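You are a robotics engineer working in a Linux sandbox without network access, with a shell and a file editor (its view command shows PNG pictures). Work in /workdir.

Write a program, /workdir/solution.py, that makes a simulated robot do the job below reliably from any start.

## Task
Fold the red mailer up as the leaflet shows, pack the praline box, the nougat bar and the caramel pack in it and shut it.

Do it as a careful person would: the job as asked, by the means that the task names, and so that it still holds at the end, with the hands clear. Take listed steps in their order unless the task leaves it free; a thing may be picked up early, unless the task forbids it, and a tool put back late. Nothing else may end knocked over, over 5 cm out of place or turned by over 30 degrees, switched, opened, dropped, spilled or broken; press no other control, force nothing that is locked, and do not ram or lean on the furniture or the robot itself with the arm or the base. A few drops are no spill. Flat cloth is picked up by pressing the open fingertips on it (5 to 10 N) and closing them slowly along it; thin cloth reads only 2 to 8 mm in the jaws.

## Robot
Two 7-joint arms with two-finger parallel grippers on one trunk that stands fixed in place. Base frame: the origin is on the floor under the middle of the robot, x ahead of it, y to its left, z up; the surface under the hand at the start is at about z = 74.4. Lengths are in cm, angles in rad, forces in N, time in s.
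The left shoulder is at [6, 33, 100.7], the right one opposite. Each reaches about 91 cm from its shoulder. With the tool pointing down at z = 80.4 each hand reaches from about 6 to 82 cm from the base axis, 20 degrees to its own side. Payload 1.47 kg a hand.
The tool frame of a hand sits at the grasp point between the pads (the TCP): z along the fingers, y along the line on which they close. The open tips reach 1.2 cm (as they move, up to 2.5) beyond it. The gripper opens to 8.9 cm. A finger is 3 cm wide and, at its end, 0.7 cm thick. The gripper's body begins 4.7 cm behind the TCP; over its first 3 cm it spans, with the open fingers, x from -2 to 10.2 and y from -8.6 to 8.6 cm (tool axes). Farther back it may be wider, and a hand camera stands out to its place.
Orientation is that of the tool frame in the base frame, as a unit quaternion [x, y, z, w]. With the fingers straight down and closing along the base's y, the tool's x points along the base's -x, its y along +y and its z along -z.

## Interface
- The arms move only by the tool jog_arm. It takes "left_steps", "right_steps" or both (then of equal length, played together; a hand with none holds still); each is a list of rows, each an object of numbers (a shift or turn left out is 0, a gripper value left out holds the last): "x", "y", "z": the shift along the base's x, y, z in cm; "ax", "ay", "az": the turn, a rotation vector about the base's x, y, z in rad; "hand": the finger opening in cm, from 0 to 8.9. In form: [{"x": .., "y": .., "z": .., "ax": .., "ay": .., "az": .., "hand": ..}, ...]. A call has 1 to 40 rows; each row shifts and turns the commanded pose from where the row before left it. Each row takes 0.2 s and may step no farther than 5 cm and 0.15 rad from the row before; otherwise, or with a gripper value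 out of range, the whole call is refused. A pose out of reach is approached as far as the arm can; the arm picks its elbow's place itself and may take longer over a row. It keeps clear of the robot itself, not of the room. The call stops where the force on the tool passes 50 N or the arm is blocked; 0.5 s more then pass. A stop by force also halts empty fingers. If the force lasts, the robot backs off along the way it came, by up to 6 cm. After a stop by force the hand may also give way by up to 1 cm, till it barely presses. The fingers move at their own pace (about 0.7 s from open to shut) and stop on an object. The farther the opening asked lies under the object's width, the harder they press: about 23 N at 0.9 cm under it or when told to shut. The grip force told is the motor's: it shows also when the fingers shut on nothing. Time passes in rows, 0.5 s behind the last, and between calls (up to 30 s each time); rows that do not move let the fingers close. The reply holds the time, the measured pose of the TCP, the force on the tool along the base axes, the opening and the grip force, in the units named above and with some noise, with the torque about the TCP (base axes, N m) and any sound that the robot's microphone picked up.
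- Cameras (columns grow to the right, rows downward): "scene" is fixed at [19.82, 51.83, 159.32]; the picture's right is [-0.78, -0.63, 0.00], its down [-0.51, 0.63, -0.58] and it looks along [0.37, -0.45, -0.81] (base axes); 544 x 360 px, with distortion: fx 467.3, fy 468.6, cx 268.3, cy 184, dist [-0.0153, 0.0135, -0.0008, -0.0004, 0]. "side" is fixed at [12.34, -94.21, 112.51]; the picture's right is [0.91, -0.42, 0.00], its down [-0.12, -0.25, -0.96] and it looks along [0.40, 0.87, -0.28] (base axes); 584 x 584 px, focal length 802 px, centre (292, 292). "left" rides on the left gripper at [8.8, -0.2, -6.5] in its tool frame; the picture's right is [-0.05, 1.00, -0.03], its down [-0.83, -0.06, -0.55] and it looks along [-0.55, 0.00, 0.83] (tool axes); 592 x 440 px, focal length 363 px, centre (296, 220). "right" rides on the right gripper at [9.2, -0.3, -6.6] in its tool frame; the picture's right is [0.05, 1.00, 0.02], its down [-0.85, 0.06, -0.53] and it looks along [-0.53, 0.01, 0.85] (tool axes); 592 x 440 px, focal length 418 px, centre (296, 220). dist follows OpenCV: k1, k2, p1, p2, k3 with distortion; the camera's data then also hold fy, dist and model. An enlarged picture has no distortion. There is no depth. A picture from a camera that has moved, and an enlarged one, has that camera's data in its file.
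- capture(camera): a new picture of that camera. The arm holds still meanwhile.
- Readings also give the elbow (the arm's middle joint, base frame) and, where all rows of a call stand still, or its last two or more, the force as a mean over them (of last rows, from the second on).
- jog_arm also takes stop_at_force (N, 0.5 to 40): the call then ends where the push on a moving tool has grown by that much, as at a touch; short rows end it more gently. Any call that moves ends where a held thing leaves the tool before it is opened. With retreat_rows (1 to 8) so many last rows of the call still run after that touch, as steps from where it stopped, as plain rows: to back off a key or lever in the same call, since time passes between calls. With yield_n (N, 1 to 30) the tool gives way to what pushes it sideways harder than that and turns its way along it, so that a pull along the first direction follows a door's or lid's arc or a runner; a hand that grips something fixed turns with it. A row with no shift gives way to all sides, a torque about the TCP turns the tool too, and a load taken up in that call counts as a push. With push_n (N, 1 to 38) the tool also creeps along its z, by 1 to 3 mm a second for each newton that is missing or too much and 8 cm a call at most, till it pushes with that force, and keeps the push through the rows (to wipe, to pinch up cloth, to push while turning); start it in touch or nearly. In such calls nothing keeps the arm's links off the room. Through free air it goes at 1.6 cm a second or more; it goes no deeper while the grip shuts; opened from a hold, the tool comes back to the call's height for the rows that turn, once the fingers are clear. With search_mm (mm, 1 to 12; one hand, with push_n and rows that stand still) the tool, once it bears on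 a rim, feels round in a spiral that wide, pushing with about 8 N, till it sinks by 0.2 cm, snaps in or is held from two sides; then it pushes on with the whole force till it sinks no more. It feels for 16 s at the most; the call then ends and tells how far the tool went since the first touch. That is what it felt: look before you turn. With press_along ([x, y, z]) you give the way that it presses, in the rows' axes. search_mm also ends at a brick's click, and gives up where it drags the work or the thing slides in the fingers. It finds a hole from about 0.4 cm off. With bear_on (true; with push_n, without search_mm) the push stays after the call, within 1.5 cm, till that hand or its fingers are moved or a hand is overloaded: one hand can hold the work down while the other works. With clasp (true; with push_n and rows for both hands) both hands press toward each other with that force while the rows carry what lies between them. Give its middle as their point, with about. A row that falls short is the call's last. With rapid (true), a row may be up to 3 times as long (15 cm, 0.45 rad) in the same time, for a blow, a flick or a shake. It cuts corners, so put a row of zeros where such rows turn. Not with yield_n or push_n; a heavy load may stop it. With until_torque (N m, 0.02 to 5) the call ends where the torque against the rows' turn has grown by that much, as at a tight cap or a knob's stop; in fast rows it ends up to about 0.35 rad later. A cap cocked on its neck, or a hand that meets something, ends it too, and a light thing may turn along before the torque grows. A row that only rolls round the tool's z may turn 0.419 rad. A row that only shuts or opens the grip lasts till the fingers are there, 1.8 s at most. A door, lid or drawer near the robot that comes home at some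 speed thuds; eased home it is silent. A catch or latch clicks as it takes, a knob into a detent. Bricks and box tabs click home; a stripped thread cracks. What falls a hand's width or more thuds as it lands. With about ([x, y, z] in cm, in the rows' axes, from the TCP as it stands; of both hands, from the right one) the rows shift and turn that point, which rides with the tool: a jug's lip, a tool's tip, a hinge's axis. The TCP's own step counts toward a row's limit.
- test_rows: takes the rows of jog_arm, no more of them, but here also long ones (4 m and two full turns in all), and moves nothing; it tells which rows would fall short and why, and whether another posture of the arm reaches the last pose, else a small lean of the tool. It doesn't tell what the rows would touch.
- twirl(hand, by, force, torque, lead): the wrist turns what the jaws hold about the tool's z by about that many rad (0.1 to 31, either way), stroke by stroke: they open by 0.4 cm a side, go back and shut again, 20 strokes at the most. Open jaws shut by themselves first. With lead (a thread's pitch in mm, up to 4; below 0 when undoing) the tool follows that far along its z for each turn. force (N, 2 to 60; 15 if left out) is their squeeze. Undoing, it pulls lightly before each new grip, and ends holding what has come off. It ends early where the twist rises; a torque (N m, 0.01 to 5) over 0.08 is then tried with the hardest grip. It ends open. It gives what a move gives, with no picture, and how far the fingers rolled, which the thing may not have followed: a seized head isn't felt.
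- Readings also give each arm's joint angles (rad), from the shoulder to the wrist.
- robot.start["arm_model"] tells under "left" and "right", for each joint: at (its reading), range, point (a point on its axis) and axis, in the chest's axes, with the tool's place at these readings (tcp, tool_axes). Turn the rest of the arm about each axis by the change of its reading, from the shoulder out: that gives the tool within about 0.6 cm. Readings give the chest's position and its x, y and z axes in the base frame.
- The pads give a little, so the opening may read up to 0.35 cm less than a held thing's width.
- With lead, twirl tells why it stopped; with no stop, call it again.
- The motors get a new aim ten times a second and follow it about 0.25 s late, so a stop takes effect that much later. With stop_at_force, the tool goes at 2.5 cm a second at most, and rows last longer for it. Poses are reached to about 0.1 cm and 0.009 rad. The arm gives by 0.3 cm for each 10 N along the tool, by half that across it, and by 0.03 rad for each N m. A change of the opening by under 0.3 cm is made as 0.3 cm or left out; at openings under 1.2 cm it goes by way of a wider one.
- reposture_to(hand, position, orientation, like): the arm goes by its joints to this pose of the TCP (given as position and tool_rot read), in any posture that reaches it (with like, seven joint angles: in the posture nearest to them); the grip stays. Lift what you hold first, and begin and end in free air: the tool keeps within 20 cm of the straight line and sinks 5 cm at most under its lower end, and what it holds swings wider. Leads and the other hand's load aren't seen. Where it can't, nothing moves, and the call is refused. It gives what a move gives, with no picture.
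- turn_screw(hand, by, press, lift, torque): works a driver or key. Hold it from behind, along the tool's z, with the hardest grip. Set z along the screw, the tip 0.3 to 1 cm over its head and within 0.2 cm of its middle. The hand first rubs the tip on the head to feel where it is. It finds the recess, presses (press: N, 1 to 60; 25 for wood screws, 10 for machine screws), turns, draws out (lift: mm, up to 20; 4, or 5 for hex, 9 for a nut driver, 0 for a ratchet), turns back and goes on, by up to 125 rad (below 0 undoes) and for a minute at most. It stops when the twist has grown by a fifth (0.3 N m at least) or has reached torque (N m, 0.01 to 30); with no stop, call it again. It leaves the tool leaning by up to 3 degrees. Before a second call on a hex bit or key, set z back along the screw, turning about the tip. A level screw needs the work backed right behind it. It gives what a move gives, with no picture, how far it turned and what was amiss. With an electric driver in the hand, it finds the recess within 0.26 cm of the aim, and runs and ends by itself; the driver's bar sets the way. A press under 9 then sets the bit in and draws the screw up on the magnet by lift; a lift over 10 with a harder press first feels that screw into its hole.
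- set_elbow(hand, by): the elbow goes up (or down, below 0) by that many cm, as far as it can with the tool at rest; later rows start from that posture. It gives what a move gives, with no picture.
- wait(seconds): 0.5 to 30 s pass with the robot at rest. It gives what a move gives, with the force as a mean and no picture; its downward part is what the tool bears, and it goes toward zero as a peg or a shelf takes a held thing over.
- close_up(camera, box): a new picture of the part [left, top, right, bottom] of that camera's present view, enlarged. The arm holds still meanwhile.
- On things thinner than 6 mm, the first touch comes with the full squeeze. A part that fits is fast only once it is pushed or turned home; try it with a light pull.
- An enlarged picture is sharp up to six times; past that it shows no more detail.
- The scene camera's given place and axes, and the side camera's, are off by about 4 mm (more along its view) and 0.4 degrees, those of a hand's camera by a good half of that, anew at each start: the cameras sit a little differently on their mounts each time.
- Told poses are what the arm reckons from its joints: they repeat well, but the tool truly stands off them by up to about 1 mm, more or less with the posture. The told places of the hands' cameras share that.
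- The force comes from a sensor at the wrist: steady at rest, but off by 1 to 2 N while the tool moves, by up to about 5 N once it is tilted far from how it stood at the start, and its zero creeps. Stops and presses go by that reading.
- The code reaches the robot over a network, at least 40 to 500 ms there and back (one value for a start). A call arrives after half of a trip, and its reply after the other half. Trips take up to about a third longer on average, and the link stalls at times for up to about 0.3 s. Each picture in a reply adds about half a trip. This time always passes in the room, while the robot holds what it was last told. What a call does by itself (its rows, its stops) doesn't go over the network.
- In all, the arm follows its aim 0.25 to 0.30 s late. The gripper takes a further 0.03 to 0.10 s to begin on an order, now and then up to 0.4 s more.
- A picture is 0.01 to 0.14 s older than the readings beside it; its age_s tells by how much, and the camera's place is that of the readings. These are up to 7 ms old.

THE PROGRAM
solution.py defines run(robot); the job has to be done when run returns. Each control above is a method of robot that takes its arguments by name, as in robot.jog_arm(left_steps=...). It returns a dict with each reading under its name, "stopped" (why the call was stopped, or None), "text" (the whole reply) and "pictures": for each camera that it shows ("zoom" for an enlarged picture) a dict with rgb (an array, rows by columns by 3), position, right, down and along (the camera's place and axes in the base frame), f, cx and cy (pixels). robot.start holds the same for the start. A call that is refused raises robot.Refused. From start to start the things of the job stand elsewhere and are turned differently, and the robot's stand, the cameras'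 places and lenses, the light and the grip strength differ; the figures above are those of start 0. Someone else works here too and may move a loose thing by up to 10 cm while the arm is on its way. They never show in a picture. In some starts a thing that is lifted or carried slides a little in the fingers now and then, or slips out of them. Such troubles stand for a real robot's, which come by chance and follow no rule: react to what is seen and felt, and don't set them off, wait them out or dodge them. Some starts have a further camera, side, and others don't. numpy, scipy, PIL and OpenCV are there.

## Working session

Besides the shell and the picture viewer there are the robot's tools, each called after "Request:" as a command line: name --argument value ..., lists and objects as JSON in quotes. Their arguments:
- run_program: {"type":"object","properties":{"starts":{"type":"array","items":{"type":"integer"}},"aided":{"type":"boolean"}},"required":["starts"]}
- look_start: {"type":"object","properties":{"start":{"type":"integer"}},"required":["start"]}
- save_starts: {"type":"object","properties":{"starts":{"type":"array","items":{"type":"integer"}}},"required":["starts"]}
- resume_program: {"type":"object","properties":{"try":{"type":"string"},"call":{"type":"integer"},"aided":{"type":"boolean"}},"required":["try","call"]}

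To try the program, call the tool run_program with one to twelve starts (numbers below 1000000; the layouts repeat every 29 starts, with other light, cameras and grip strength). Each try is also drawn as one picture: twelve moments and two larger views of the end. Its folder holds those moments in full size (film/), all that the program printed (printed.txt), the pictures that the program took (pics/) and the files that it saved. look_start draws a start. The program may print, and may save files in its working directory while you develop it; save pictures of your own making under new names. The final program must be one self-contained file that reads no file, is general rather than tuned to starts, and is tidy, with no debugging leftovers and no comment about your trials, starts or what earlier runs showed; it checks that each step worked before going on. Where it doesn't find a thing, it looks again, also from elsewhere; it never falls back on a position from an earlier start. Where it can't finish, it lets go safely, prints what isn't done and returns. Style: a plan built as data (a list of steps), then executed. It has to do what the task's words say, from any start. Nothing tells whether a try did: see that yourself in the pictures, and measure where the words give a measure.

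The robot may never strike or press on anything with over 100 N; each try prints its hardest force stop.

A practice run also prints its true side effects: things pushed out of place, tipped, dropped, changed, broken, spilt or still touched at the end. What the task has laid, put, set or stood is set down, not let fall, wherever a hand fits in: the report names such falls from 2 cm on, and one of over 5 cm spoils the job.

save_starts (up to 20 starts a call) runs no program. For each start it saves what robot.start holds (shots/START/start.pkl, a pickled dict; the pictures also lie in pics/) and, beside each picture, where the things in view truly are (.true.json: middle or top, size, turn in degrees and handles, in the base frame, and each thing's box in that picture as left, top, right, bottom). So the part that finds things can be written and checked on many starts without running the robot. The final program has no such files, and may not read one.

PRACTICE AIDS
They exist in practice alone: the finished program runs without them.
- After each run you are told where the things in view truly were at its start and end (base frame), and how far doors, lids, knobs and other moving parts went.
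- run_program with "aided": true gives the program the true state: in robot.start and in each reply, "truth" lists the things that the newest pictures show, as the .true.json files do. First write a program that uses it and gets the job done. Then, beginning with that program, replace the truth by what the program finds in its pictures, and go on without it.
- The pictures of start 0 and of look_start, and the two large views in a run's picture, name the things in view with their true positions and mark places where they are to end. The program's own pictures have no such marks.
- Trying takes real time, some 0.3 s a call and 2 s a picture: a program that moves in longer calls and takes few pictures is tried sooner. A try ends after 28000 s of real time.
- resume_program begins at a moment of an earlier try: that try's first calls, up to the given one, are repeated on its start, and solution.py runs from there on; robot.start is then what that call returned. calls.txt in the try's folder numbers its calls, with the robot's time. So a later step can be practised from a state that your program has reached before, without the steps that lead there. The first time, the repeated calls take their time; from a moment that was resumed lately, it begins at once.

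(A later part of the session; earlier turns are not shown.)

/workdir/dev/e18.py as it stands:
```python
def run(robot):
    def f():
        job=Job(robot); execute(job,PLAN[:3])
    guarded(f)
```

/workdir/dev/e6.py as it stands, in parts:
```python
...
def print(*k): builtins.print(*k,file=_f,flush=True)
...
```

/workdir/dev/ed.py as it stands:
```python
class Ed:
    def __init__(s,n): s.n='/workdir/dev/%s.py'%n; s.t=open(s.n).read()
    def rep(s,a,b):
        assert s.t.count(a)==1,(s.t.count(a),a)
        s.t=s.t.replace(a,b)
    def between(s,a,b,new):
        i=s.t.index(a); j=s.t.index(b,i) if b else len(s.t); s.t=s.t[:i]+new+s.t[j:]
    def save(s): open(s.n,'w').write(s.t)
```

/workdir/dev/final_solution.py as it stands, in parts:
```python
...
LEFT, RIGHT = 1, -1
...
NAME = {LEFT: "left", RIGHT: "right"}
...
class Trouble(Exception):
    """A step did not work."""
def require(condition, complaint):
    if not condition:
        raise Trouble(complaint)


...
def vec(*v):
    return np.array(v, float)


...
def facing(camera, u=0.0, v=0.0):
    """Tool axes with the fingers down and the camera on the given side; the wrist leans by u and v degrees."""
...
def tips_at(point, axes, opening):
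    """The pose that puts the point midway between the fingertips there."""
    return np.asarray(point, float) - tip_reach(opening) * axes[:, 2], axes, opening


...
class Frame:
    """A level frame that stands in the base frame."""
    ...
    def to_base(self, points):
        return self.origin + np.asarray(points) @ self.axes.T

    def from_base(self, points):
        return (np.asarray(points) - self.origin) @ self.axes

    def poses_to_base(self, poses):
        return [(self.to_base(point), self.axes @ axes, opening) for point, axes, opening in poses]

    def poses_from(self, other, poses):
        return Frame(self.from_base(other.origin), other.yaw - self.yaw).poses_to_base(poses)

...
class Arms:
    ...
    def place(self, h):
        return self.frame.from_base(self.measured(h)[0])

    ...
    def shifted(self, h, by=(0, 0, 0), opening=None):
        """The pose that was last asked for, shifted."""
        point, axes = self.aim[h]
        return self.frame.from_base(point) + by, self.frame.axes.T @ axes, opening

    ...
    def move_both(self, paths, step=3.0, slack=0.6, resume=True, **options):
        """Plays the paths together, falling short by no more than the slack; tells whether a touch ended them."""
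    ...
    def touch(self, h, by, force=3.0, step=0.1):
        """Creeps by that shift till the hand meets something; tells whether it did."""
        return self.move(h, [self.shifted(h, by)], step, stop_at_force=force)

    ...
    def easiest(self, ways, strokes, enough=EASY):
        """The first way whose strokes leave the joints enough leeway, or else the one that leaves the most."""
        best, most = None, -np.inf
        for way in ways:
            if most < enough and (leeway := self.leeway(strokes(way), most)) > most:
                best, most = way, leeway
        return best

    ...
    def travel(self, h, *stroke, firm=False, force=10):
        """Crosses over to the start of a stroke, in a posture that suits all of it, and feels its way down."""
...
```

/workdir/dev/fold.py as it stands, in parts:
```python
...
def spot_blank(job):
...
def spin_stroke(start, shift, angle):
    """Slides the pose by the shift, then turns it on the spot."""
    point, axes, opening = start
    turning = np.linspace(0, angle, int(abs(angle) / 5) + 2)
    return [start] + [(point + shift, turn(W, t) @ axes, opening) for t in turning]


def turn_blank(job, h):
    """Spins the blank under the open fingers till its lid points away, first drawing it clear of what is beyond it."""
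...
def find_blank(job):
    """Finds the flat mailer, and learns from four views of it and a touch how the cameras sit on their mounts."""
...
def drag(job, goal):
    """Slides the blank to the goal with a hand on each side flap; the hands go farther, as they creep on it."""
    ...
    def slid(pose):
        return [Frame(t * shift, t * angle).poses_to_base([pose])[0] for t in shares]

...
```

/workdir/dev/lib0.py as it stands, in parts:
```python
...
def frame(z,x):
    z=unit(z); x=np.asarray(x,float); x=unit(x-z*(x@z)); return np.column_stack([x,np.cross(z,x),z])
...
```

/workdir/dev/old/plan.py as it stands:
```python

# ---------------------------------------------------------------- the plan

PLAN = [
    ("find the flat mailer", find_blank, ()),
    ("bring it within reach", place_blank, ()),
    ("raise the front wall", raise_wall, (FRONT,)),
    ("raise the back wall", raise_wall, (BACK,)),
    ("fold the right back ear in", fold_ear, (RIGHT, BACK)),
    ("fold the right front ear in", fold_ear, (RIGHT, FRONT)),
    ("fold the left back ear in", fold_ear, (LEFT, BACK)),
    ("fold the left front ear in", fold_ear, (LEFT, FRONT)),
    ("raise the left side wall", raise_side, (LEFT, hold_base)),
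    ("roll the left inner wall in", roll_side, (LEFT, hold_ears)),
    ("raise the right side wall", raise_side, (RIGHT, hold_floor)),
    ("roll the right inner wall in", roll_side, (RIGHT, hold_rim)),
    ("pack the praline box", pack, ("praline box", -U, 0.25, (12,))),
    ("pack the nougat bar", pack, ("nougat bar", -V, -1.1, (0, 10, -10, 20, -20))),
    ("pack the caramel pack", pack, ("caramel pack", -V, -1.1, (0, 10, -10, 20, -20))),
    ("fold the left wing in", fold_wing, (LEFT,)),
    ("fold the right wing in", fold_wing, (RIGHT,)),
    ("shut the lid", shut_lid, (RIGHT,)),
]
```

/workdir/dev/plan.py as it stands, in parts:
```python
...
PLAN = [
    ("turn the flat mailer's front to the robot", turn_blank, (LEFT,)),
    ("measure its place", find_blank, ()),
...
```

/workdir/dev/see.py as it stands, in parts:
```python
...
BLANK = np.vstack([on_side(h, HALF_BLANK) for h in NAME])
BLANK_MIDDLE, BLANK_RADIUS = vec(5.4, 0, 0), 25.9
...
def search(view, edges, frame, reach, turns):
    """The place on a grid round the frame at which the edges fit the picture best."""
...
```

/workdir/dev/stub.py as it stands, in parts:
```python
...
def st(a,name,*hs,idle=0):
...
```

```bash
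cd /workdir && head -30 runs/103_start18/log.txt | cut -c1-220; head -14 runs/103_start47/log.txt | cut -c1-220; grep -h -A3 "dragged" runs/090*/log.txt runs/100*/log.txt | cut -c1-160 | head -40
```

```text
== turn the flat mailer's front to the robot 0 0
  way 0.30 0  [14.4 12.1  0.6] 43/0 
  way 0.30 0  [14.4 12.1  0.6] 43/0 
  spotted <63,24,-137>  [14.4 12.1  0.6] 43/0 
  way 0.30 (array([0.  , 0.  , 3.82]), array([[ 1.,  0.,  0.],
       [ 0., -1.,  0.],
       [ 0.,  0., -1.]]), 8.6)  [3.8 3.6 0.7] 43/0 
  there 1.00 l F[0.3 0.  0.3] w8.60 [3.8 3.6 0.7] 43/0 
  spun l F[0.5 0.5 7.9] w8.69 [2.  2.9 0.7] 47/0 
   ! 16 jog_arm ['row 3 (left hand): LEFT'] ['l'] [-0.1, 0.0, -0.4] [-0.2, 0.0, 0.8] [([60.6, 23.5], 137.0)]
  way 0.30 0  [12.6 11.5  0.6] 47/0 
  way 0.30 0  [12.6 11.5  0.6] 47/0 
  spotted <61,24,-133>  [12.6 11.5  0.6] 47/0 
  way 0.30 (array([0.  , 0.  , 3.82]), array([[ 1.,  0.,  0.],
       [ 0., -1.,  0.],
       [ 0.,  0., -1.]]), 8.6)  [3.6 3.9 0.7] 47/0 
  there 1.00 l F[-0.2 -0.1  0.7] w8.52 [3.6 3.9 0.7] 47/0 
  spun l F[ 1.7 -0.1  6.5] w8.64 [2.1 2.5 0.7] 51/0 
  way 0.30 0  [11.  10.2  0.6] 51/0 
  way 0.30 0  [11.  10.2  0.6] 51/0 
  spotted <59,22,-129>  [11.  10.2  0.6] 51/0 
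  way 0.30 (array([0.  , 0.  , 3.82]), array([[ 1.,  0.,  0.],
       [ 0., -1.,  0.],
       [ 0.,  0., -1.]]), 8.6)  [3.2 4.1 0.7] 51/0 
  there 1.00 l F[-0.6  0.   0.5] w8.52 [3.2 4.1 0.7] 51/0 
  spun l F[ 0.9 -0.6  6.2] w8.64 [2.4 2.4 0.7] 53/0 
  way 0.30 0  [10.1  8.5  0.6] 53/0 
  way 0.30 0  [10.1  8.5  0.6] 53/0 
  spotted <58,21,-127>  [10.1  8.5  0.6] 53/0 
  way 0.30 (array([0.  , 0.  , 3.82]), array([[ 1.,  0.,  0.],
== turn the flat mailer's front to the robot 0 0
  way 0.30 0  [14.4 12.1  0.6] 43/0 
  way 0.30 0  [14.4 12.1  0.6] 43/0 
  spotted <62,24,-137>  [14.4 12.1  0.6] 43/0 
  way 0.30 (array([0.  , 0.  , 3.82]), array([[ 1.,  0.,  0.],
       [ 0., -1.,  0.],
       [ 0.,  0., -1.]]), 8.6)  [4.3 3.6 0. ] 43/0 
  there 0.99 l F[0.4 0.1 0.6] w8.60 [4.4 3.6 0. ] 43/0 
  spun l F[0.5 0.4 6.5] w8.76 [2.4 2.9 0. ] 47/0 
   ! 16 jog_arm ['row 3 (left hand): LEFT'] ['l'] [0.0, 0.0, 0.3] [-0.4, 0.1, 0.1] [([60.5, 23.5], 137.0)]
  way 0.30 0  [12.5 11.5  0.6] 47/0 
  way 0.30 0  [12.5 11.5  0.6] 47/0 
  spotted <60,24,-133>  [12.5 11.5  0.6] 47/0 
  way 0.30 (array([0.  , 0.  , 3.82]), array([[ 1.,  0.,  0.],
  dragged to [ 1.06 -7.87  0.  ] -4 l F[-1.5  4.1  9.3] w5.11 r F[-0.2  3.3  8.4] w5.03 [ 1.1 -6.7  0.1] -3/0 
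  look right 0.92  [-0.   0.   0.1] -0/0 
  look right 0.92  [-0.   0.   0.1] -0/0 
== raise the front wall 57 122
--
  dragged to [ 0.16 -1.54  0.  ] 20 l F[3.2 3.3 7.8] w5.13 r F[-5.4  0.8 14. ] w5.19 [ 0.5 -0.9  0.1] 13/0 
   ! 43 jog_arm ['row 3 (right hand): LEFT'] ['l', 'r'] [0.4, 1.1, 0.4] [0.7, 0.1, -0.1] [([33.8, 9.7], -107.0)]
  look right 0.94  [0.  0.1 0.1] -0/0 
  look right 0.94  [0.  0.1 0.1] -0/0 
--
  dragged to [ 0.06 -7.18  0.  ] 46 l F[0.4 3.8 7.4] w5.00 r F[-3.1  0.2  8.4] w5.05 [ 0.4 -5.2  0.2] 31/0 
  look right 0.98  [0.1 0.1 0.2] -0/0 
  look right 0.98  [0.1 0.1 0.2] -0/0 
== raise the front wall 58 132
--
  dragged to [ 1.07 -7.87  0.  ] -4 l F[-1.3  2.2 11.5] w5.07 r F[-0.1  3.4  8.3] w5.03 [ 1.2 -6.4  0.1] -2/0 
   ! 43 jog_arm ['row 3 (left hand): LEFT'] ['l', 'r'] [0.3, 0.1, -0.4] [-0.2, -0.1, -0.2] [([35.7, 11.8], -89.0)]
  look right 0.92  [-0.1  0.   0.1] 0/0 
  look right 0.92  [-0.1  0.1  0.1] 0/0 
```

```bash
cd /workdir && grep -h "  found " runs/0[6-9]*/log.txt runs/100*/log.txt | cut -c1-70 | sort | uniq | awk '{print}' | head -70 | column -c 200; grep -H "TROUBLE" runs/0[89]*/log.txt runs/100*/log.txt | cut -c1-140 | head -40; cat runs/101_start15/printed.txt
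```

```text
runs/082_start64/log.txt:  TROUBLE something is in the hand's way l F[ 0.1  0.7 -0.1] w8.55 r F[-0.8  0.8  1.4] w6.86 [0.  0.1 0.1] -0/0 
runs/082_start66/log.txt:  TROUBLE it is not between the fingers l F[-0.6 -0.  -0.2] w8.60 r F[ 0.5 -0.4  0.3] w3.31 [0.  0.3 0.1] 0/0 
runs/082_start66/log.txt:  TROUBLE the lid gapes l F[-0.6  0.1 -0.3] w8.60 r F[ 0.5 -0.4  0.2] w8.60 [0.  0.3 0.1] 0/0 L=79 LLW=102 RLW=100 
runs/082_start66/log.txt:  TROUBLE the lid gapes l F[-0.6  0.2 -0.3] w8.57 r F[ 0.5 -0.3  0.2] w8.57 [0.1 0.2 0.1] 1/0 L=81 LLW=101 RLW=100 
runs/082_start66/log.txt:  TROUBLE the lid gapes l F[-0.8  0.4  0. ] w8.57 r F[ 0.4 -0.1  0. ] w8.57 [0.1 0.2 0.1] -0/0 L=82 LLW=101 RLW=100
runs/082_start66/log.txt:  TROUBLE the lid gapes l F[-0.9  0.9 -0.2] w8.64 r F[ 0.4 -0.3 -0.2] w8.57 [0.1 0.2 0.1] -0/0 L=81 LLW=102 RLW=100
runs/082_start68/log.txt:  TROUBLE the views of the flat mailer do not agree l F[ 0.1  0.2 -0.3] w8.60 r F[0.2 0.1 0. ] w8.60 [-0.   0.1  0.
runs/082_start68/log.txt:  TROUBLE it does not go into the box l F[0.4 0.1 0. ] w8.57 r F[-0.2  0.  -0.2] w4.19 [0.  0.2 0.1] -0/0 
runs/082_start68/log.txt:  TROUBLE it does not go into the box l F[ 0.   0.1 -0.1] w8.57 r F[-0.2  0.1 -0.2] w4.19 [0.  0.2 0.1] -0/0 
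runs/082_start68/log.txt:  TROUBLE it does not go into the box l F[-0.3  0.1 -0.1] w8.57 r F[-0.4  0.  -0.2] w4.19 [0.1 0.2 0.1] -0/0 
runs/082_start68/log.txt:  TROUBLE it does not go into the box l F[ 0.   0.2 -0.1] w8.57 r F[-0.2  0.2 -0.1] w4.19 [0.  0.2 0.1] 0/0 
runs/082_start69/log.txt:  TROUBLE it is not between the fingers l F[ 0.3  0.1 -0.4] w8.56 r F[-0.4  0.1  0.1] w3.84 [0.  0.2 0.1] 0/0 
runs/082_start71/log.txt:  TROUBLE stopped in row 15 (right hand): the held thing left the tool; the commanded pose is now the measured one 
runs/082_start94/log.txt:  TROUBLE stopped in row 40 (right hand): the held thing left the tool; the commanded pose is now the measured one 
runs/082_start94/log.txt:  TROUBLE it is not between the fingers l F[-1.   0.5  0. ] w8.58 r F[-0.2  0.3  0.6] w3.84 [0.1 0.1 0.1] -0/0 
runs/082_start96/log.txt:  TROUBLE stopped in row 14 (right hand): the held thing left the tool; the commanded pose is now the measured one 
runs/088_start61/log.txt:  TROUBLE the front wall is not under the finger l F[0.3 0.1 0.4] w7.96 r F[-0.8  0.7 -0.3] w0.00 [ 7.2 -1.5  0.1] 
runs/088_start61/log.txt:  TROUBLE the mailer is not to be seen as it should be by now l F[ 0.3 -0.1  0.3] w8.57 r F[-0.3  0.8 -1.1] w8.57 [
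runs/088_start61/log.txt:  TROUBLE the mailer is not to be seen as it should be by now l F[0.3 0.1 0.2] w8.57 r F[-0.   0.5 -1. ] w8.57 [ 7.
runs/088_start61/log.txt:  TROUBLE the mailer is not to be seen as it should be by now l F[0.3 0.1 0.1] w8.57 r F[-0.2  0.7 -0.9] w8.57 [ 7.
runs/090_start68/log.txt:  TROUBLE the tuck is not inside l F[-0.1  0.4 -0.1] w8.60 r F[0. 0. 0.] w8.57 [3.3 0.7 0.1] 8/0 L=55 LLW=102 RLW=1
runs/090_start92/log.txt:  TROUBLE the flap does not come off the table l F[-0.6 -0.3  0.2] w8.59 r F[-0.6 -0.4 25.1] w5.24 [0.  0.  0.1] 0/
runs/090_start95/log.txt:  TROUBLE it is not between the fingers l F[-0.4 -0.1  0. ] w8.56 r F[-1.1 -0.3 -1. ] w2.75 [-0.1  0.1  0.2] -0/0 
runs/098_start68/log.txt:  TROUBLE the tuck has not come over the rim l F[-3.7  0.6 29. ] w8.44 r F[-8.  -1.6  1.6] w0.00 [0.5 0.2 0.1] 2/0 
runs/100_start126/log.txt:  TROUBLE stopped in row 5 (right hand): the held thing left the tool; the commanded pose is now the measured one 
Could not pack the praline box: it is not between the fingers
The mailer is folded, packed and shut.bash: column: command not found
```

```bash
cd /workdir && grep -H "  found " runs/0[6-9]*/log.txt runs/100*/log.txt | sed -E 's/runs.(.*).log.txt: +found/\1/' | python3 -c "
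import sys,re
n=0
for l in sys.stdin:
    m=re.search(r'\[ *(\S+) +(\S+) +(\S+) *\]',l); n+=1
    if m and max(abs(float(m[1])),abs(float(m[2])))>0.5: print(l.strip())
print(n)"; for r in 082_start64 082_start66 082_start69 082_start94 090_start95; do grep -B5 -A6 -E "TROUBLE (it is not betw|something)" runs/$r/log.txt | grep -E "item|TROUBLE" | cut -c1-110; done
```

```text
63
  item [ 58.32 -10.45] -49 9.34 5.06 true [58.4, -10.4, 74.9] -49.0 [9.3, 5.0]  [0.  0.1 0.1] -0/0 
  TROUBLE something is in the hand's way l F[ 0.1  0.7 -0.1] w8.55 r F[-0.8  0.8  1.4] w6.86 [0.  0.1 0.1] -0/
  item [ 52.16 -10.48] -46 9.31 5.06 true [52.2, -10.4, 74.9] -47.0 [9.3, 5.0]  [0.  0.1 0.1] -0/0 
  item [ 50.52 -26.86] 29 11.08 3.84 true [50.5, -26.7, 75.2] -151.0 [10.9, 3.4]  [0.  0.3 0.1] 0/0 
  TROUBLE it is not between the fingers l F[-0.6 -0.  -0.2] w8.60 r F[ 0.5 -0.4  0.3] w3.31 [0.  0.3 0.1] 0/0 
  item [ 55.46 -12.34] -72 8.24 4.51 true [55.5, -12.3, 75.1] -72.0 [8.2, 4.5]  [0.  0.2 0.1] 0/0 
  TROUBLE it is not between the fingers l F[ 0.3  0.1 -0.4] w8.56 r F[-0.4  0.1  0.1] w3.84 [0.  0.2 0.1] 0/0 
  item [55.71 -4.65] -70 8.24 4.51 true [55.8, -4.6, 75.1] -70.0 [8.2, 4.5]  [0.  0.2 0.1] 0/0 
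  item [73.61 -7.85] -44 8.32 4.53 true [73.6, -7.8, 73.9] 136.0 [8.4, 4.6]  [0.1 0.1 0.1] -0/0 
  TROUBLE it is not between the fingers l F[-1.   0.5  0. ] w8.58 r F[-0.2  0.3  0.6] w3.84 [0.1 0.1 0.1] -0/0
  item [69.95 -1.67] -44 8.29 4.53 true [70.0, -1.7, 73.9] 136.0 [8.4, 4.6]  [0.1 0.1 0.1] -0/0 
  item [ 50.5  -26.74] 29 10.96 3.49 true [50.5, -26.7, 75.2] -151.0 [10.9, 3.4]  [-0.1  0.1  0.2] -0/0 
  TROUBLE it is not between the fingers l F[-0.4 -0.1  0. ] w8.56 r F[-1.1 -0.3 -1. ] w2.75 [-0.1  0.1  0.2] -
  item [ 49.5  -17.44] 33 10.80 3.44 true [49.4, -17.4, 75.2] -147.0 [10.9, 3.4]  [-0.1  0.1  0.2] -0/0 
```

```bash
cd /workdir/dev && cat > /tmp/e.py <<'E'
import sys; sys.path.insert(0,'/workdir/dev')
from ed import Ed
e=Ed('fold')
e.between('def spin_stroke(','def find_blank(job)','')
e.rep('''def other_places(frame):
    """Places for the blank within the depth of table that it takes up now, the nearest first."""
    def extent(place):
        points = place.to_base(BLANK[:, 0])
        return points[:, 0].min(), points[:, 0].max(), points[:, 1].max()

''','''def extent(frame):
    """How near, how far and how far to the left the blank reaches when it lies there."""
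    points = frame.to_base(BLANK[:, 0])
    return points[:, 0].min(), points[:, 0].max(), points[:, 1].max()


def other_places(frame):
    """Places for the blank within the depth of table that it takes up now, the nearest first."""
''')
e.rep('''    """Slides the blank to the goal with a hand on each side flap; the hands go farther, as they creep on it."""''','''    """Slides the blank to the goal with a hand on either side; the hands go farther, as they creep on it."""''')
e.rep('''        job.travel(h, *slid(tips_at((0, 13 * h, 1.4), facing(h * V, v=10 * h), 5)))
        require(job.touch(h, -2 * W), "there is no card under the hand")''','''        job.travel(h, *slid(tips_at((0, 13 * h, 1.8), facing(h * V, v=10 * h), 5)))
        require(job.touch(h, -3.2 * W), "there is no card under the hand")''')
e.rep('''def place_blank(job):''','''def turn_blank(job):
    """Slides the blank round in stages, no farther out than it lay, till its lid points away from the robot."""
    blank = spot_blank(job)
    pivot = vec(*np.add(extent(blank)[1:], 1 - BLANK_RADIUS), blank.origin[2])
    for _ in range(6):
        st(job, 'spotted %s' % blank)
        if abs(blank.yaw) < ASKEW:
            return
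        angle = -np.sign(blank.yaw) * ASKEW
        job.frame = Frame(blank.to_base(BLANK_CORE), -0.65 * angle)
        drag(job, Frame(Frame(pivot, blank.yaw + angle).to_base(BLANK_CORE - BLANK_MIDDLE), 0.35 * angle))
        blank = spot_blank(job)
    raise Trouble("it does not turn")


def place_blank(job):''')
e.save()
e=Ed('see')
e.rep("""BLANK_MIDDLE, BLANK_RADIUS = vec(5.4, 0, 0), 25.9
""","""BLANK_MIDDLE, BLANK_RADIUS = 5.4 * U, 25.9  # the smallest circle round the blank
BLANK_CORE = 2 * U  # the middle of the largest circle within it
""")
e.save()
e=Ed('core')
e.rep("TRIES = 4\n","TRIES = 4\nASKEW = 52\n")
e.save()
E
python3 /tmp/e.py; ./mk e18.py
```

```text
(no output)
```

Request:
run_program --starts '[18]' --aided true

```text
start 18: the program ran to its end; ended at 0 s after 0 calls; force stops 0; side effects: none; picture: runs/104_start18/film.png
truly, at the start (base frame, cm): red mailer middle [62.4, 24.1, 74.8], turned 133.0 degrees; praline box middle [46.5, -10.6, 75.5], turned -65.0 degrees; red mailer inside top [62.2, 23.8, 75.0], turned 133.0 degrees; nougat bar middle [69.1, -3.5, 75.5], turned 137.0 degrees; caramel pack middle [67.6, -22.6, 75.5], turned -126.0 degrees; red mailer right outer wall middle [53.8, 33.5, 74.8], turned to -0.0 degrees (shut 90.0, open 0.0); red mailer right wall top middle [51.2, 36.3, 74.8], turned to 0.0 degrees (shut 90.0, open 0.0); red mailer right front ear middle [61.3, 38.9, 74.8], turned to -0.0 degrees (shut 90.0, open 0.0); red mailer right back ear middle [47.8, 26.4, 74.8], turned to 0.0 degrees (shut 90.0, open 0.0); red mailer right inner wall middle [48.7, 39.0, 74.8], turned to 0.0 degrees (shut 90.0, open 0.0); red mailer front wall middle [69.3, 30.4, 74.8], turned to 0.0 degrees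 (shut 90.0, open 0.0); red mailer back wall middle [55.6, 17.7, 74.8], turned to -0.0 degrees (shut 90.0, open 0.0); red mailer right lid wing middle [41.5, 19.4, 74.8], turned to 0.0 degrees (shut 90.0, open 0.0); red mailer lid middle [48.8, 11.5, 74.8], turned to -0.0 degrees (shut 90.0, open 0.0); red mailer left outer wall middle [71.1, 14.7, 74.8], turned to -0.0 degrees (shut 90.0, open 0.0); red mailer left front ear middle [77.1, 21.8, 74.8], turned to -0.0 degrees (shut 90.0, open 0.0)
truly, at the end (base frame, cm): red mailer middle [62.4, 24.1, 74.8], turned 133.0 degrees; praline box middle [46.5, -10.6, 75.5], turned -65.0 degrees; red mailer inside top [62.2, 23.8, 75.0], turned 133.0 degrees; nougat bar middle [69.1, -3.5, 75.5], turned 137.0 degrees; caramel pack middle [67.6, -22.6, 75.5], turned -126.0 degrees; red mailer right outer wall middle [53.8, 33.5, 74.8], turned to -0.0 degrees (shut 90.0, open 0.0); red mailer right wall top middle [51.2, 36.3, 74.8], turned to 0.0 degrees (shut 90.0, open 0.0); red mailer right front ear middle [61.3, 38.9, 74.8], turned to -0.0 degrees (shut 90.0, open 0.0); red mailer right back ear middle [47.8, 26.4, 74.8], turned to 0.0 degrees (shut 90.0, open 0.0); red mailer right inner wall middle [48.7, 39.0, 74.8], turned to 0.0 degrees (shut 90.0, open 0.0); red mailer front wall middle [69.3, 30.4, 74.8], turned to 0.0 degrees (shut 90.0, open 0.0); red mailer back wall middle [55.6, 17.7, 74.8], turned to -0.0 degrees (shut 90.0, open 0.0); red mailer right lid wing middle [41.5, 19.4, 74.8], turned to 0.0 degrees (shut 90.0, open 0.0); red mailer lid middle [48.8, 11.5, 74.8], turned to -0.0 degrees (shut 90.0, open 0.0); red mailer left outer wall middle [71.1, 14.7, 74.8], turned to -0.0 degrees (shut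 90.0, open 0.0); red mailer left front ear middle [77.1, 21.8, 74.8], turned to -0.0 degrees (shut 90.0, open 0.0)
truly, parts that move: red mailer right outer wall turns from 90 (shut) to 0 (open) degrees: -0 at the start, -0 to -0 on the way, -0 at the end; red mailer right wall top turns from 90 (shut) to 0 (open) degrees: 0 at the start, 0 to 0 on the way, 0 at the end; red mailer right front ear turns from 90 (shut) to 0 (open) degrees: -0 at the start, -0 to -0 on the way, -0 at the end; red mailer right back ear turns from 90 (shut) to 0 (open) degrees: 0 at the start, 0 to 0 on the way, 0 at the end; red mailer right inner wall turns from 90 (shut) to 0 (open) degrees: 0 at the start, 0 to 0 on the way, 0 at the end; red mailer front wall turns from 90 (shut) to 0 (open) degrees: 0 at the start, 0 to 0 on the way, 0 at the end; red mailer back wall turns from 90 (shut) to 0 (open) degrees: -0 at the start, -0 to -0 on the way, -0 at the end; red mailer right lid wing turns from 90 (shut) to 0 (open) degrees: 0 at the start, 0 to 0 on the way, 0 at the end
CRASH
```

```bash
cd /workdir && dev/l
```

```text
#### runs/104_start18
== turn the flat mailer's front to the robot 0 0
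Traceback (most recent call last):
  File "solution.py", line 1472, in guarded
    try: f()
         ~^^
  File "solution.py", line 1493, in f
    job=Job(robot); execute(job,PLAN[:3])
                    ~~~~~~~^^^^^^^^^^^^^^
  File "solution.py", line 1484, in execute
    if not attempt(job,*s): return log('GAVE UP')
           ~~~~~~~^^^^^^^^
  File "solution.py", line 1402, in attempt
    step(job, *arguments)
    ~~~~^^^^^^^^^^^^^^^^^
TypeError: turn_blank() takes 1 positional argument but 2 were given

STATE {'mounts': {1: [0.0, 0.0, 0.0, 0.0, 0.0, 0.0], -1: [0.0, 0.0, 0.0, 0.0, 0.0, 0.0]}, 'tables': {}, 'z': np.float64(74.2)}
```

```bash
cd /workdir/dev && sed -i 's/turn_blank, (LEFT,))/turn_blank, ())/' plan.py && ./mk e18.py
```

```text
(no output)
```

Request:
run_program --starts '[18]' --aided true

```text
start 18: the program ran to its end; ended at 241 s after 112 calls; force stops 0; side effects: sweets box is still touched; picture: runs/105_start18/film.png
truly, at the start (base frame, cm): red mailer middle [62.4, 24.1, 74.8], turned 133.0 degrees; praline box middle [46.5, -10.6, 75.5], turned -65.0 degrees; red mailer inside top [62.2, 23.8, 75.0], turned 133.0 degrees; nougat bar middle [69.1, -3.5, 75.5], turned 137.0 degrees; caramel pack middle [67.6, -22.6, 75.5], turned -126.0 degrees; red mailer right outer wall middle [53.8, 33.5, 74.8], turned to -0.0 degrees (shut 90.0, open 0.0); red mailer right wall top middle [51.2, 36.3, 74.8], turned to 0.0 degrees (shut 90.0, open 0.0); red mailer right front ear middle [61.3, 38.9, 74.8], turned to -0.0 degrees (shut 90.0, open 0.0); red mailer right back ear middle [47.8, 26.4, 74.8], turned to 0.0 degrees (shut 90.0, open 0.0); red mailer right inner wall middle [48.7, 39.0, 74.8], turned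 to 0.0 degrees (shut 90.0, open 0.0); red mailer front wall middle [69.3, 30.4, 74.8], turned to 0.0 degrees (shut 90.0, open 0.0); red mailer back wall middle [55.6, 17.7, 74.8], turned to -0.0 degrees (shut 90.0, open 0.0); red mailer right lid wing middle [41.5, 19.4, 74.8], turned to 0.0 degrees (shut 90.0, open 0.0); red mailer lid middle [48.8, 11.5, 74.8], turned to -0.0 degrees (shut 90.0, open 0.0); red mailer left outer wall middle [71.1, 14.7, 74.8], turned to -0.0 degrees (shut 90.0, open 0.0); red mailer left front ear middle [77.1, 21.8, 74.8], turned to -0.0 degrees (shut 90.0, open 0.0)
truly, at the end (base frame, cm): red mailer middle [50.1, 16.6, 74.8], turned -116.0 degrees; praline box middle [46.8, -11.0, 75.5], turned -65.0 degrees; red mailer inside top [50.4, 16.4, 75.0], turned -116.0 degrees; nougat bar middle [77.1, -3.2, 75.5], turned 69.0 degrees; caramel pack middle [67.6, -22.6, 75.5], turned -126.0 degrees; red mailer left outer wall middle [55.7, 28.1, 74.8], turned to 0.0 degrees (shut 90.0, open 0.0); red mailer front wall middle [41.7, 20.7, 74.8], turned to 0.0 degrees (shut 90.0, open 0.0); red mailer back wall middle [58.5, 12.5, 74.8], turned to 0.0 degrees (shut 90.0, open 0.0); red mailer left front ear middle [46.9, 31.1, 74.8], turned to 0.1 degrees (shut 90.0, open 0.0); red mailer left back ear middle [63.4, 23.0, 74.8], turned to 0.1 degrees (shut 90.0, open 0.0); red mailer left wall top middle [57.3, 31.5, 74.8], turned to 0.1 degrees (shut 90.0, open 0.0); red mailer right outer wall middle [44.4, 5.1, 74.8], turned to -0.0 degrees (shut 90.0, open 0.0); red mailer left inner wall middle [59.0, 34.8, 74.8], turned to 0.0 degrees (shut 90.0, open 0.0); red mailer right front ear middle [36.7, 10.2, 74.8], turned to 0.1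 degrees (shut 90.0, open 0.0); red mailer right back ear middle [53.2, 2.1, 74.8], turned to 0.0 degrees (shut 90.0, open 0.0); red mailer lid middle [66.7, 8.5, 74.8], turned to -0.0 degrees (shut 90.0, open 0.0)
truly, parts that move: red mailer right outer wall turns from 90 (shut) to 0 (open) degrees: -0 at the start, -0 to -0 on the way, -0 at the end; red mailer right wall top turns from 90 (shut) to 0 (open) degrees: 0 at the start, 0 to 0.1 on the way, 0.1 at the end; red mailer right front ear turns from 90 (shut) to 0 (open) degrees: -0 at the start, -0 to 0.1 on the way, 0.1 at the end; red mailer right back ear turns from 90 (shut) to 0 (open) degrees: 0 at the start, 0 to 0 on the way, 0 at the end; red mailer right inner wall turns from 90 (shut) to 0 (open) degrees: 0 at the start, 0 to 0 on the way, -0 at the end; red mailer front wall turns from 90 (shut) to 0 (open) degrees: 0 at the start, 0 to 0 on the way, 0 at the end; red mailer back wall turns from 90 (shut) to 0 (open) degrees: -0 at the start, -0 to -0 on the way, 0 at the end; red mailer right lid wing turns from 90 (shut) to 0 (open) degrees: 0 at the start, 0 to 0.1 on the way, 0.1 at the end
Could not turn the flat mailer's front to the robot: a pose is out of reach
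```

```bash
cd /workdir && dev/l
```

```text
#### runs/105_start18
== turn the flat mailer's front to the robot 0 0
  spotted <63,24,-137>  [14.4 12.1  0.6] 43/0 
  tight right -0.06   [0.4 1.8 0.7] 77/0 
   ! 15 jog_arm ['right hand out of reach, approached as far as the arm can: row 26 (row 26: the arm is stretched; short by 0.6 cm and 0.052 rad)'] ['
  joints [0.098, 0.222, -0.154, 2.449, 0.454, 0.417, 1.703] [0.564, 1.381, 0.216, 0.407, -0.042, 1.344, 1.639] [-16.52   3.33   3.06] [ 8.1  -7.79  3.
  TROUBLE a pose is out of reach l F[1.7 2.5 5.4] w5.12 r F[-0.  -3.   7.1] w5.08 [-6.3 -2.5  0.7] -45/0 
   ! 20 jog_arm ['right hand out of reach, approached as far as the arm can: row 1 (row 1: the arm is stretched; short by 2.0 cm and 0.0 rad)'] ['r'] 
== turn the flat mailer's front to the robot 28 64
  spotted <55,24,-79>  [ 6.3 12.1  0.6] -78/0 
  dragged to [ 0.39 -9.34  0.  ] 68 l F[1.9 4.3 8.4] w5.03 r F[-1.8 -1.7  6.1] w4.88 [-1.2 -6.5  0.7] 1/0 
  spotted <50,18,-33>  [2.2 5.4 0.6] -33/0 
== measure its place 54 125
  found 0.80 dz 0.17   
== bring it within reach 75 165
  dragged to [ 0.39 -1.13  0.  ] 11 l F[2.6 1.5 6.4] w5.03 r F[-4.4  1.2 10.5] w5.12 [ 0.3 -0.6  0.1] 7/0 
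   ! 97 jog_arm ['row 3 (right hand): LEFT'] ['l', 'r'] [-0.3, -0.1, -0.4] [0.0, -0.4, 0.5] [([50.0, 16.6], -116.0)]
STATE {'mounts': {1: [0.1612, 0.1696, -0.4587, 0.0025, 0.0023, 0.0014], -1: [0.0107, 0.105, 0.4328, 0.0004, 0.0006, -0.0017]}, 'tables': {1: [0.219999
```

```bash
cd /workdir/dev && cat > /tmp/e.py <<'E'
import sys; sys.path.insert(0,'/workdir/dev')
from ed import Ed
e=Ed('fold')
e.between('def drag(job, goal):','''    job.move_both({h: [job.shifted(h, 3 * W)] for h in NAME}, 1)''','''def dragged(pose, frame, goal):
    """The pose taken along from the frame to the goal, and farther, as fingers creep on the card."""
    shift, angle = 1.15 * frame.from_base(goal.origin), 1.3 * (goal.yaw - frame.yaw)
    shares = np.linspace(0, 1, int(np.linalg.norm(shift) + abs(angle) / 4) + 3)
    return [Frame(t * shift, t * angle).poses_to_base([pose])[0] for t in shares]


def drag_strokes(job, frame, goal):
    starts = {h: tips_at((0, 13 * h, 1.8), facing(h * V, v=10 * h), 5) for h in NAME}
    return [(h, job.frame.poses_from(frame, dragged(starts[h], frame, goal))) for h in NAME]


def drag(job, goal):
    """Slides the blank to the goal with a hand on either side."""
    for h, stroke in drag_strokes(job, job.frame, goal):
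        job.travel(h, *stroke)
        require(job.touch(h, -3.2 * W), "there is no card under the hand")
    pressed = {h: job.shifted(h, -0.6 * W) for h in NAME}
    job.move_both({h: [pose] * 2 + dragged(pose, job.frame, goal) for h, pose in pressed.items()})
    st(job, 'dragged from %s to %s' % (job.frame, goal), LEFT, RIGHT)
''')
e.between('''        job.frame = Frame(blank.to_base(BLANK_CORE), -0.65''','''        blank = spot_blank(job)
    raise''','''        core, target = blank.to_base(BLANK_CORE), Frame(pivot, blank.yaw + angle).to_base(BLANK_CORE - BLANK_MIDDLE)
        ways = [(Frame(core, yaw - angle / 2), Frame(target, yaw + angle / 2)) for yaw in (0, -15, 15, -30, 30)]
        job.frame, goal = job.easiest(ways, lambda way: drag_strokes(job, *way))
        drag(job, goal)
''')
e.save()
E
python3 /tmp/e.py; ./mk; sed -n '/^def extent/,/^def place_blank/p' fold.py
```

```text
def extent(frame):
    """How near, how far and how far to the left the blank reaches when it lies there."""
    points = frame.to_base(BLANK[:, 0])
    return points[:, 0].min(), points[:, 0].max(), points[:, 1].max()


def other_places(frame):
    """Places for the blank within the depth of table that it takes up now, the nearest first."""
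    near, far, left = extent(frame)
    places = []
    for share, x, y in itertools.product((1, 0.75, 0.5, 0.25, 0), (0, 0.5, 1), (0, 2, 4, 7)):
        low, high, side = extent(Frame((0, 0, 0), share * frame.yaw))
        origin = (1 - x) * (near - low) + x * (far + 1 - high), left - side - y, frame.origin[2]
        places.append(Frame(origin, share * frame.yaw))
    return sorted(places, key=frame.distance)


def dragged(pose, frame, goal):
    """The pose taken along from the frame to the goal, and farther, as fingers creep on the card."""
    shift, angle = 1.15 * frame.from_base(goal.origin), 1.3 * (goal.yaw - frame.yaw)
    shares = np.linspace(0, 1, int(np.linalg.norm(shift) + abs(angle) / 4) + 3)
    return [Frame(t * shift, t * angle).poses_to_base([pose])[0] for t in shares]


def drag_strokes(job, frame, goal):
    starts = {h: tips_at((0, 13 * h, 1.8), facing(h * V, v=10 * h), 5) for h in NAME}
    return [(h, job.frame.poses_from(frame, dragged(starts[h], frame, goal))) for h in NAME]


def drag(job, goal):
    """Slides the blank to the goal with a hand on either side."""
    for h, stroke in drag_strokes(job, job.frame, goal):
        job.travel(h, *stroke)
        require(job.touch(h, -3.2 * W), "there is no card under the hand")
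    pressed = {h: job.shifted(h, -0.6 * W) for h in NAME}
    job.move_both({h: [pose] * 2 + dragged(pose, job.frame, goal) for h, pose in pressed.items()})
    st(job, 'dragged from %s to %s' % (job.frame, goal), LEFT, RIGHT)
    job.move_both({h: [job.shifted(h, 3 * W)] for h in NAME}, 1)
    job.frame = goal
    for h in NAME:
        park(job, h)


def turn_blank(job):
    """Slides the blank round in stages, no farther out than it lay, till its lid points away from the robot."""
    blank = spot_blank(job)
    pivot = vec(*np.add(extent(blank)[1:], 1 - BLANK_RADIUS), blank.origin[2])
    for _ in range(6):
        st(job, 'spotted %s' % blank)
        if abs(blank.yaw) < ASKEW:
            return
        angle = -np.sign(blank.yaw) * ASKEW
        core, target = blank.to_base(BLANK_CORE), Frame(pivot, blank.yaw + angle).to_base(BLANK_CORE - BLANK_MIDDLE)
        ways = [(Frame(core, yaw - angle / 2), Frame(target, yaw + angle / 2)) for yaw in (0, -15, 15, -30, 30)]
        job.frame, goal = job.easiest(ways, lambda way: drag_strokes(job, *way))
        drag(job, goal)
        blank = spot_blank(job)
    raise Trouble("it does not turn")


def place_blank(job):
```

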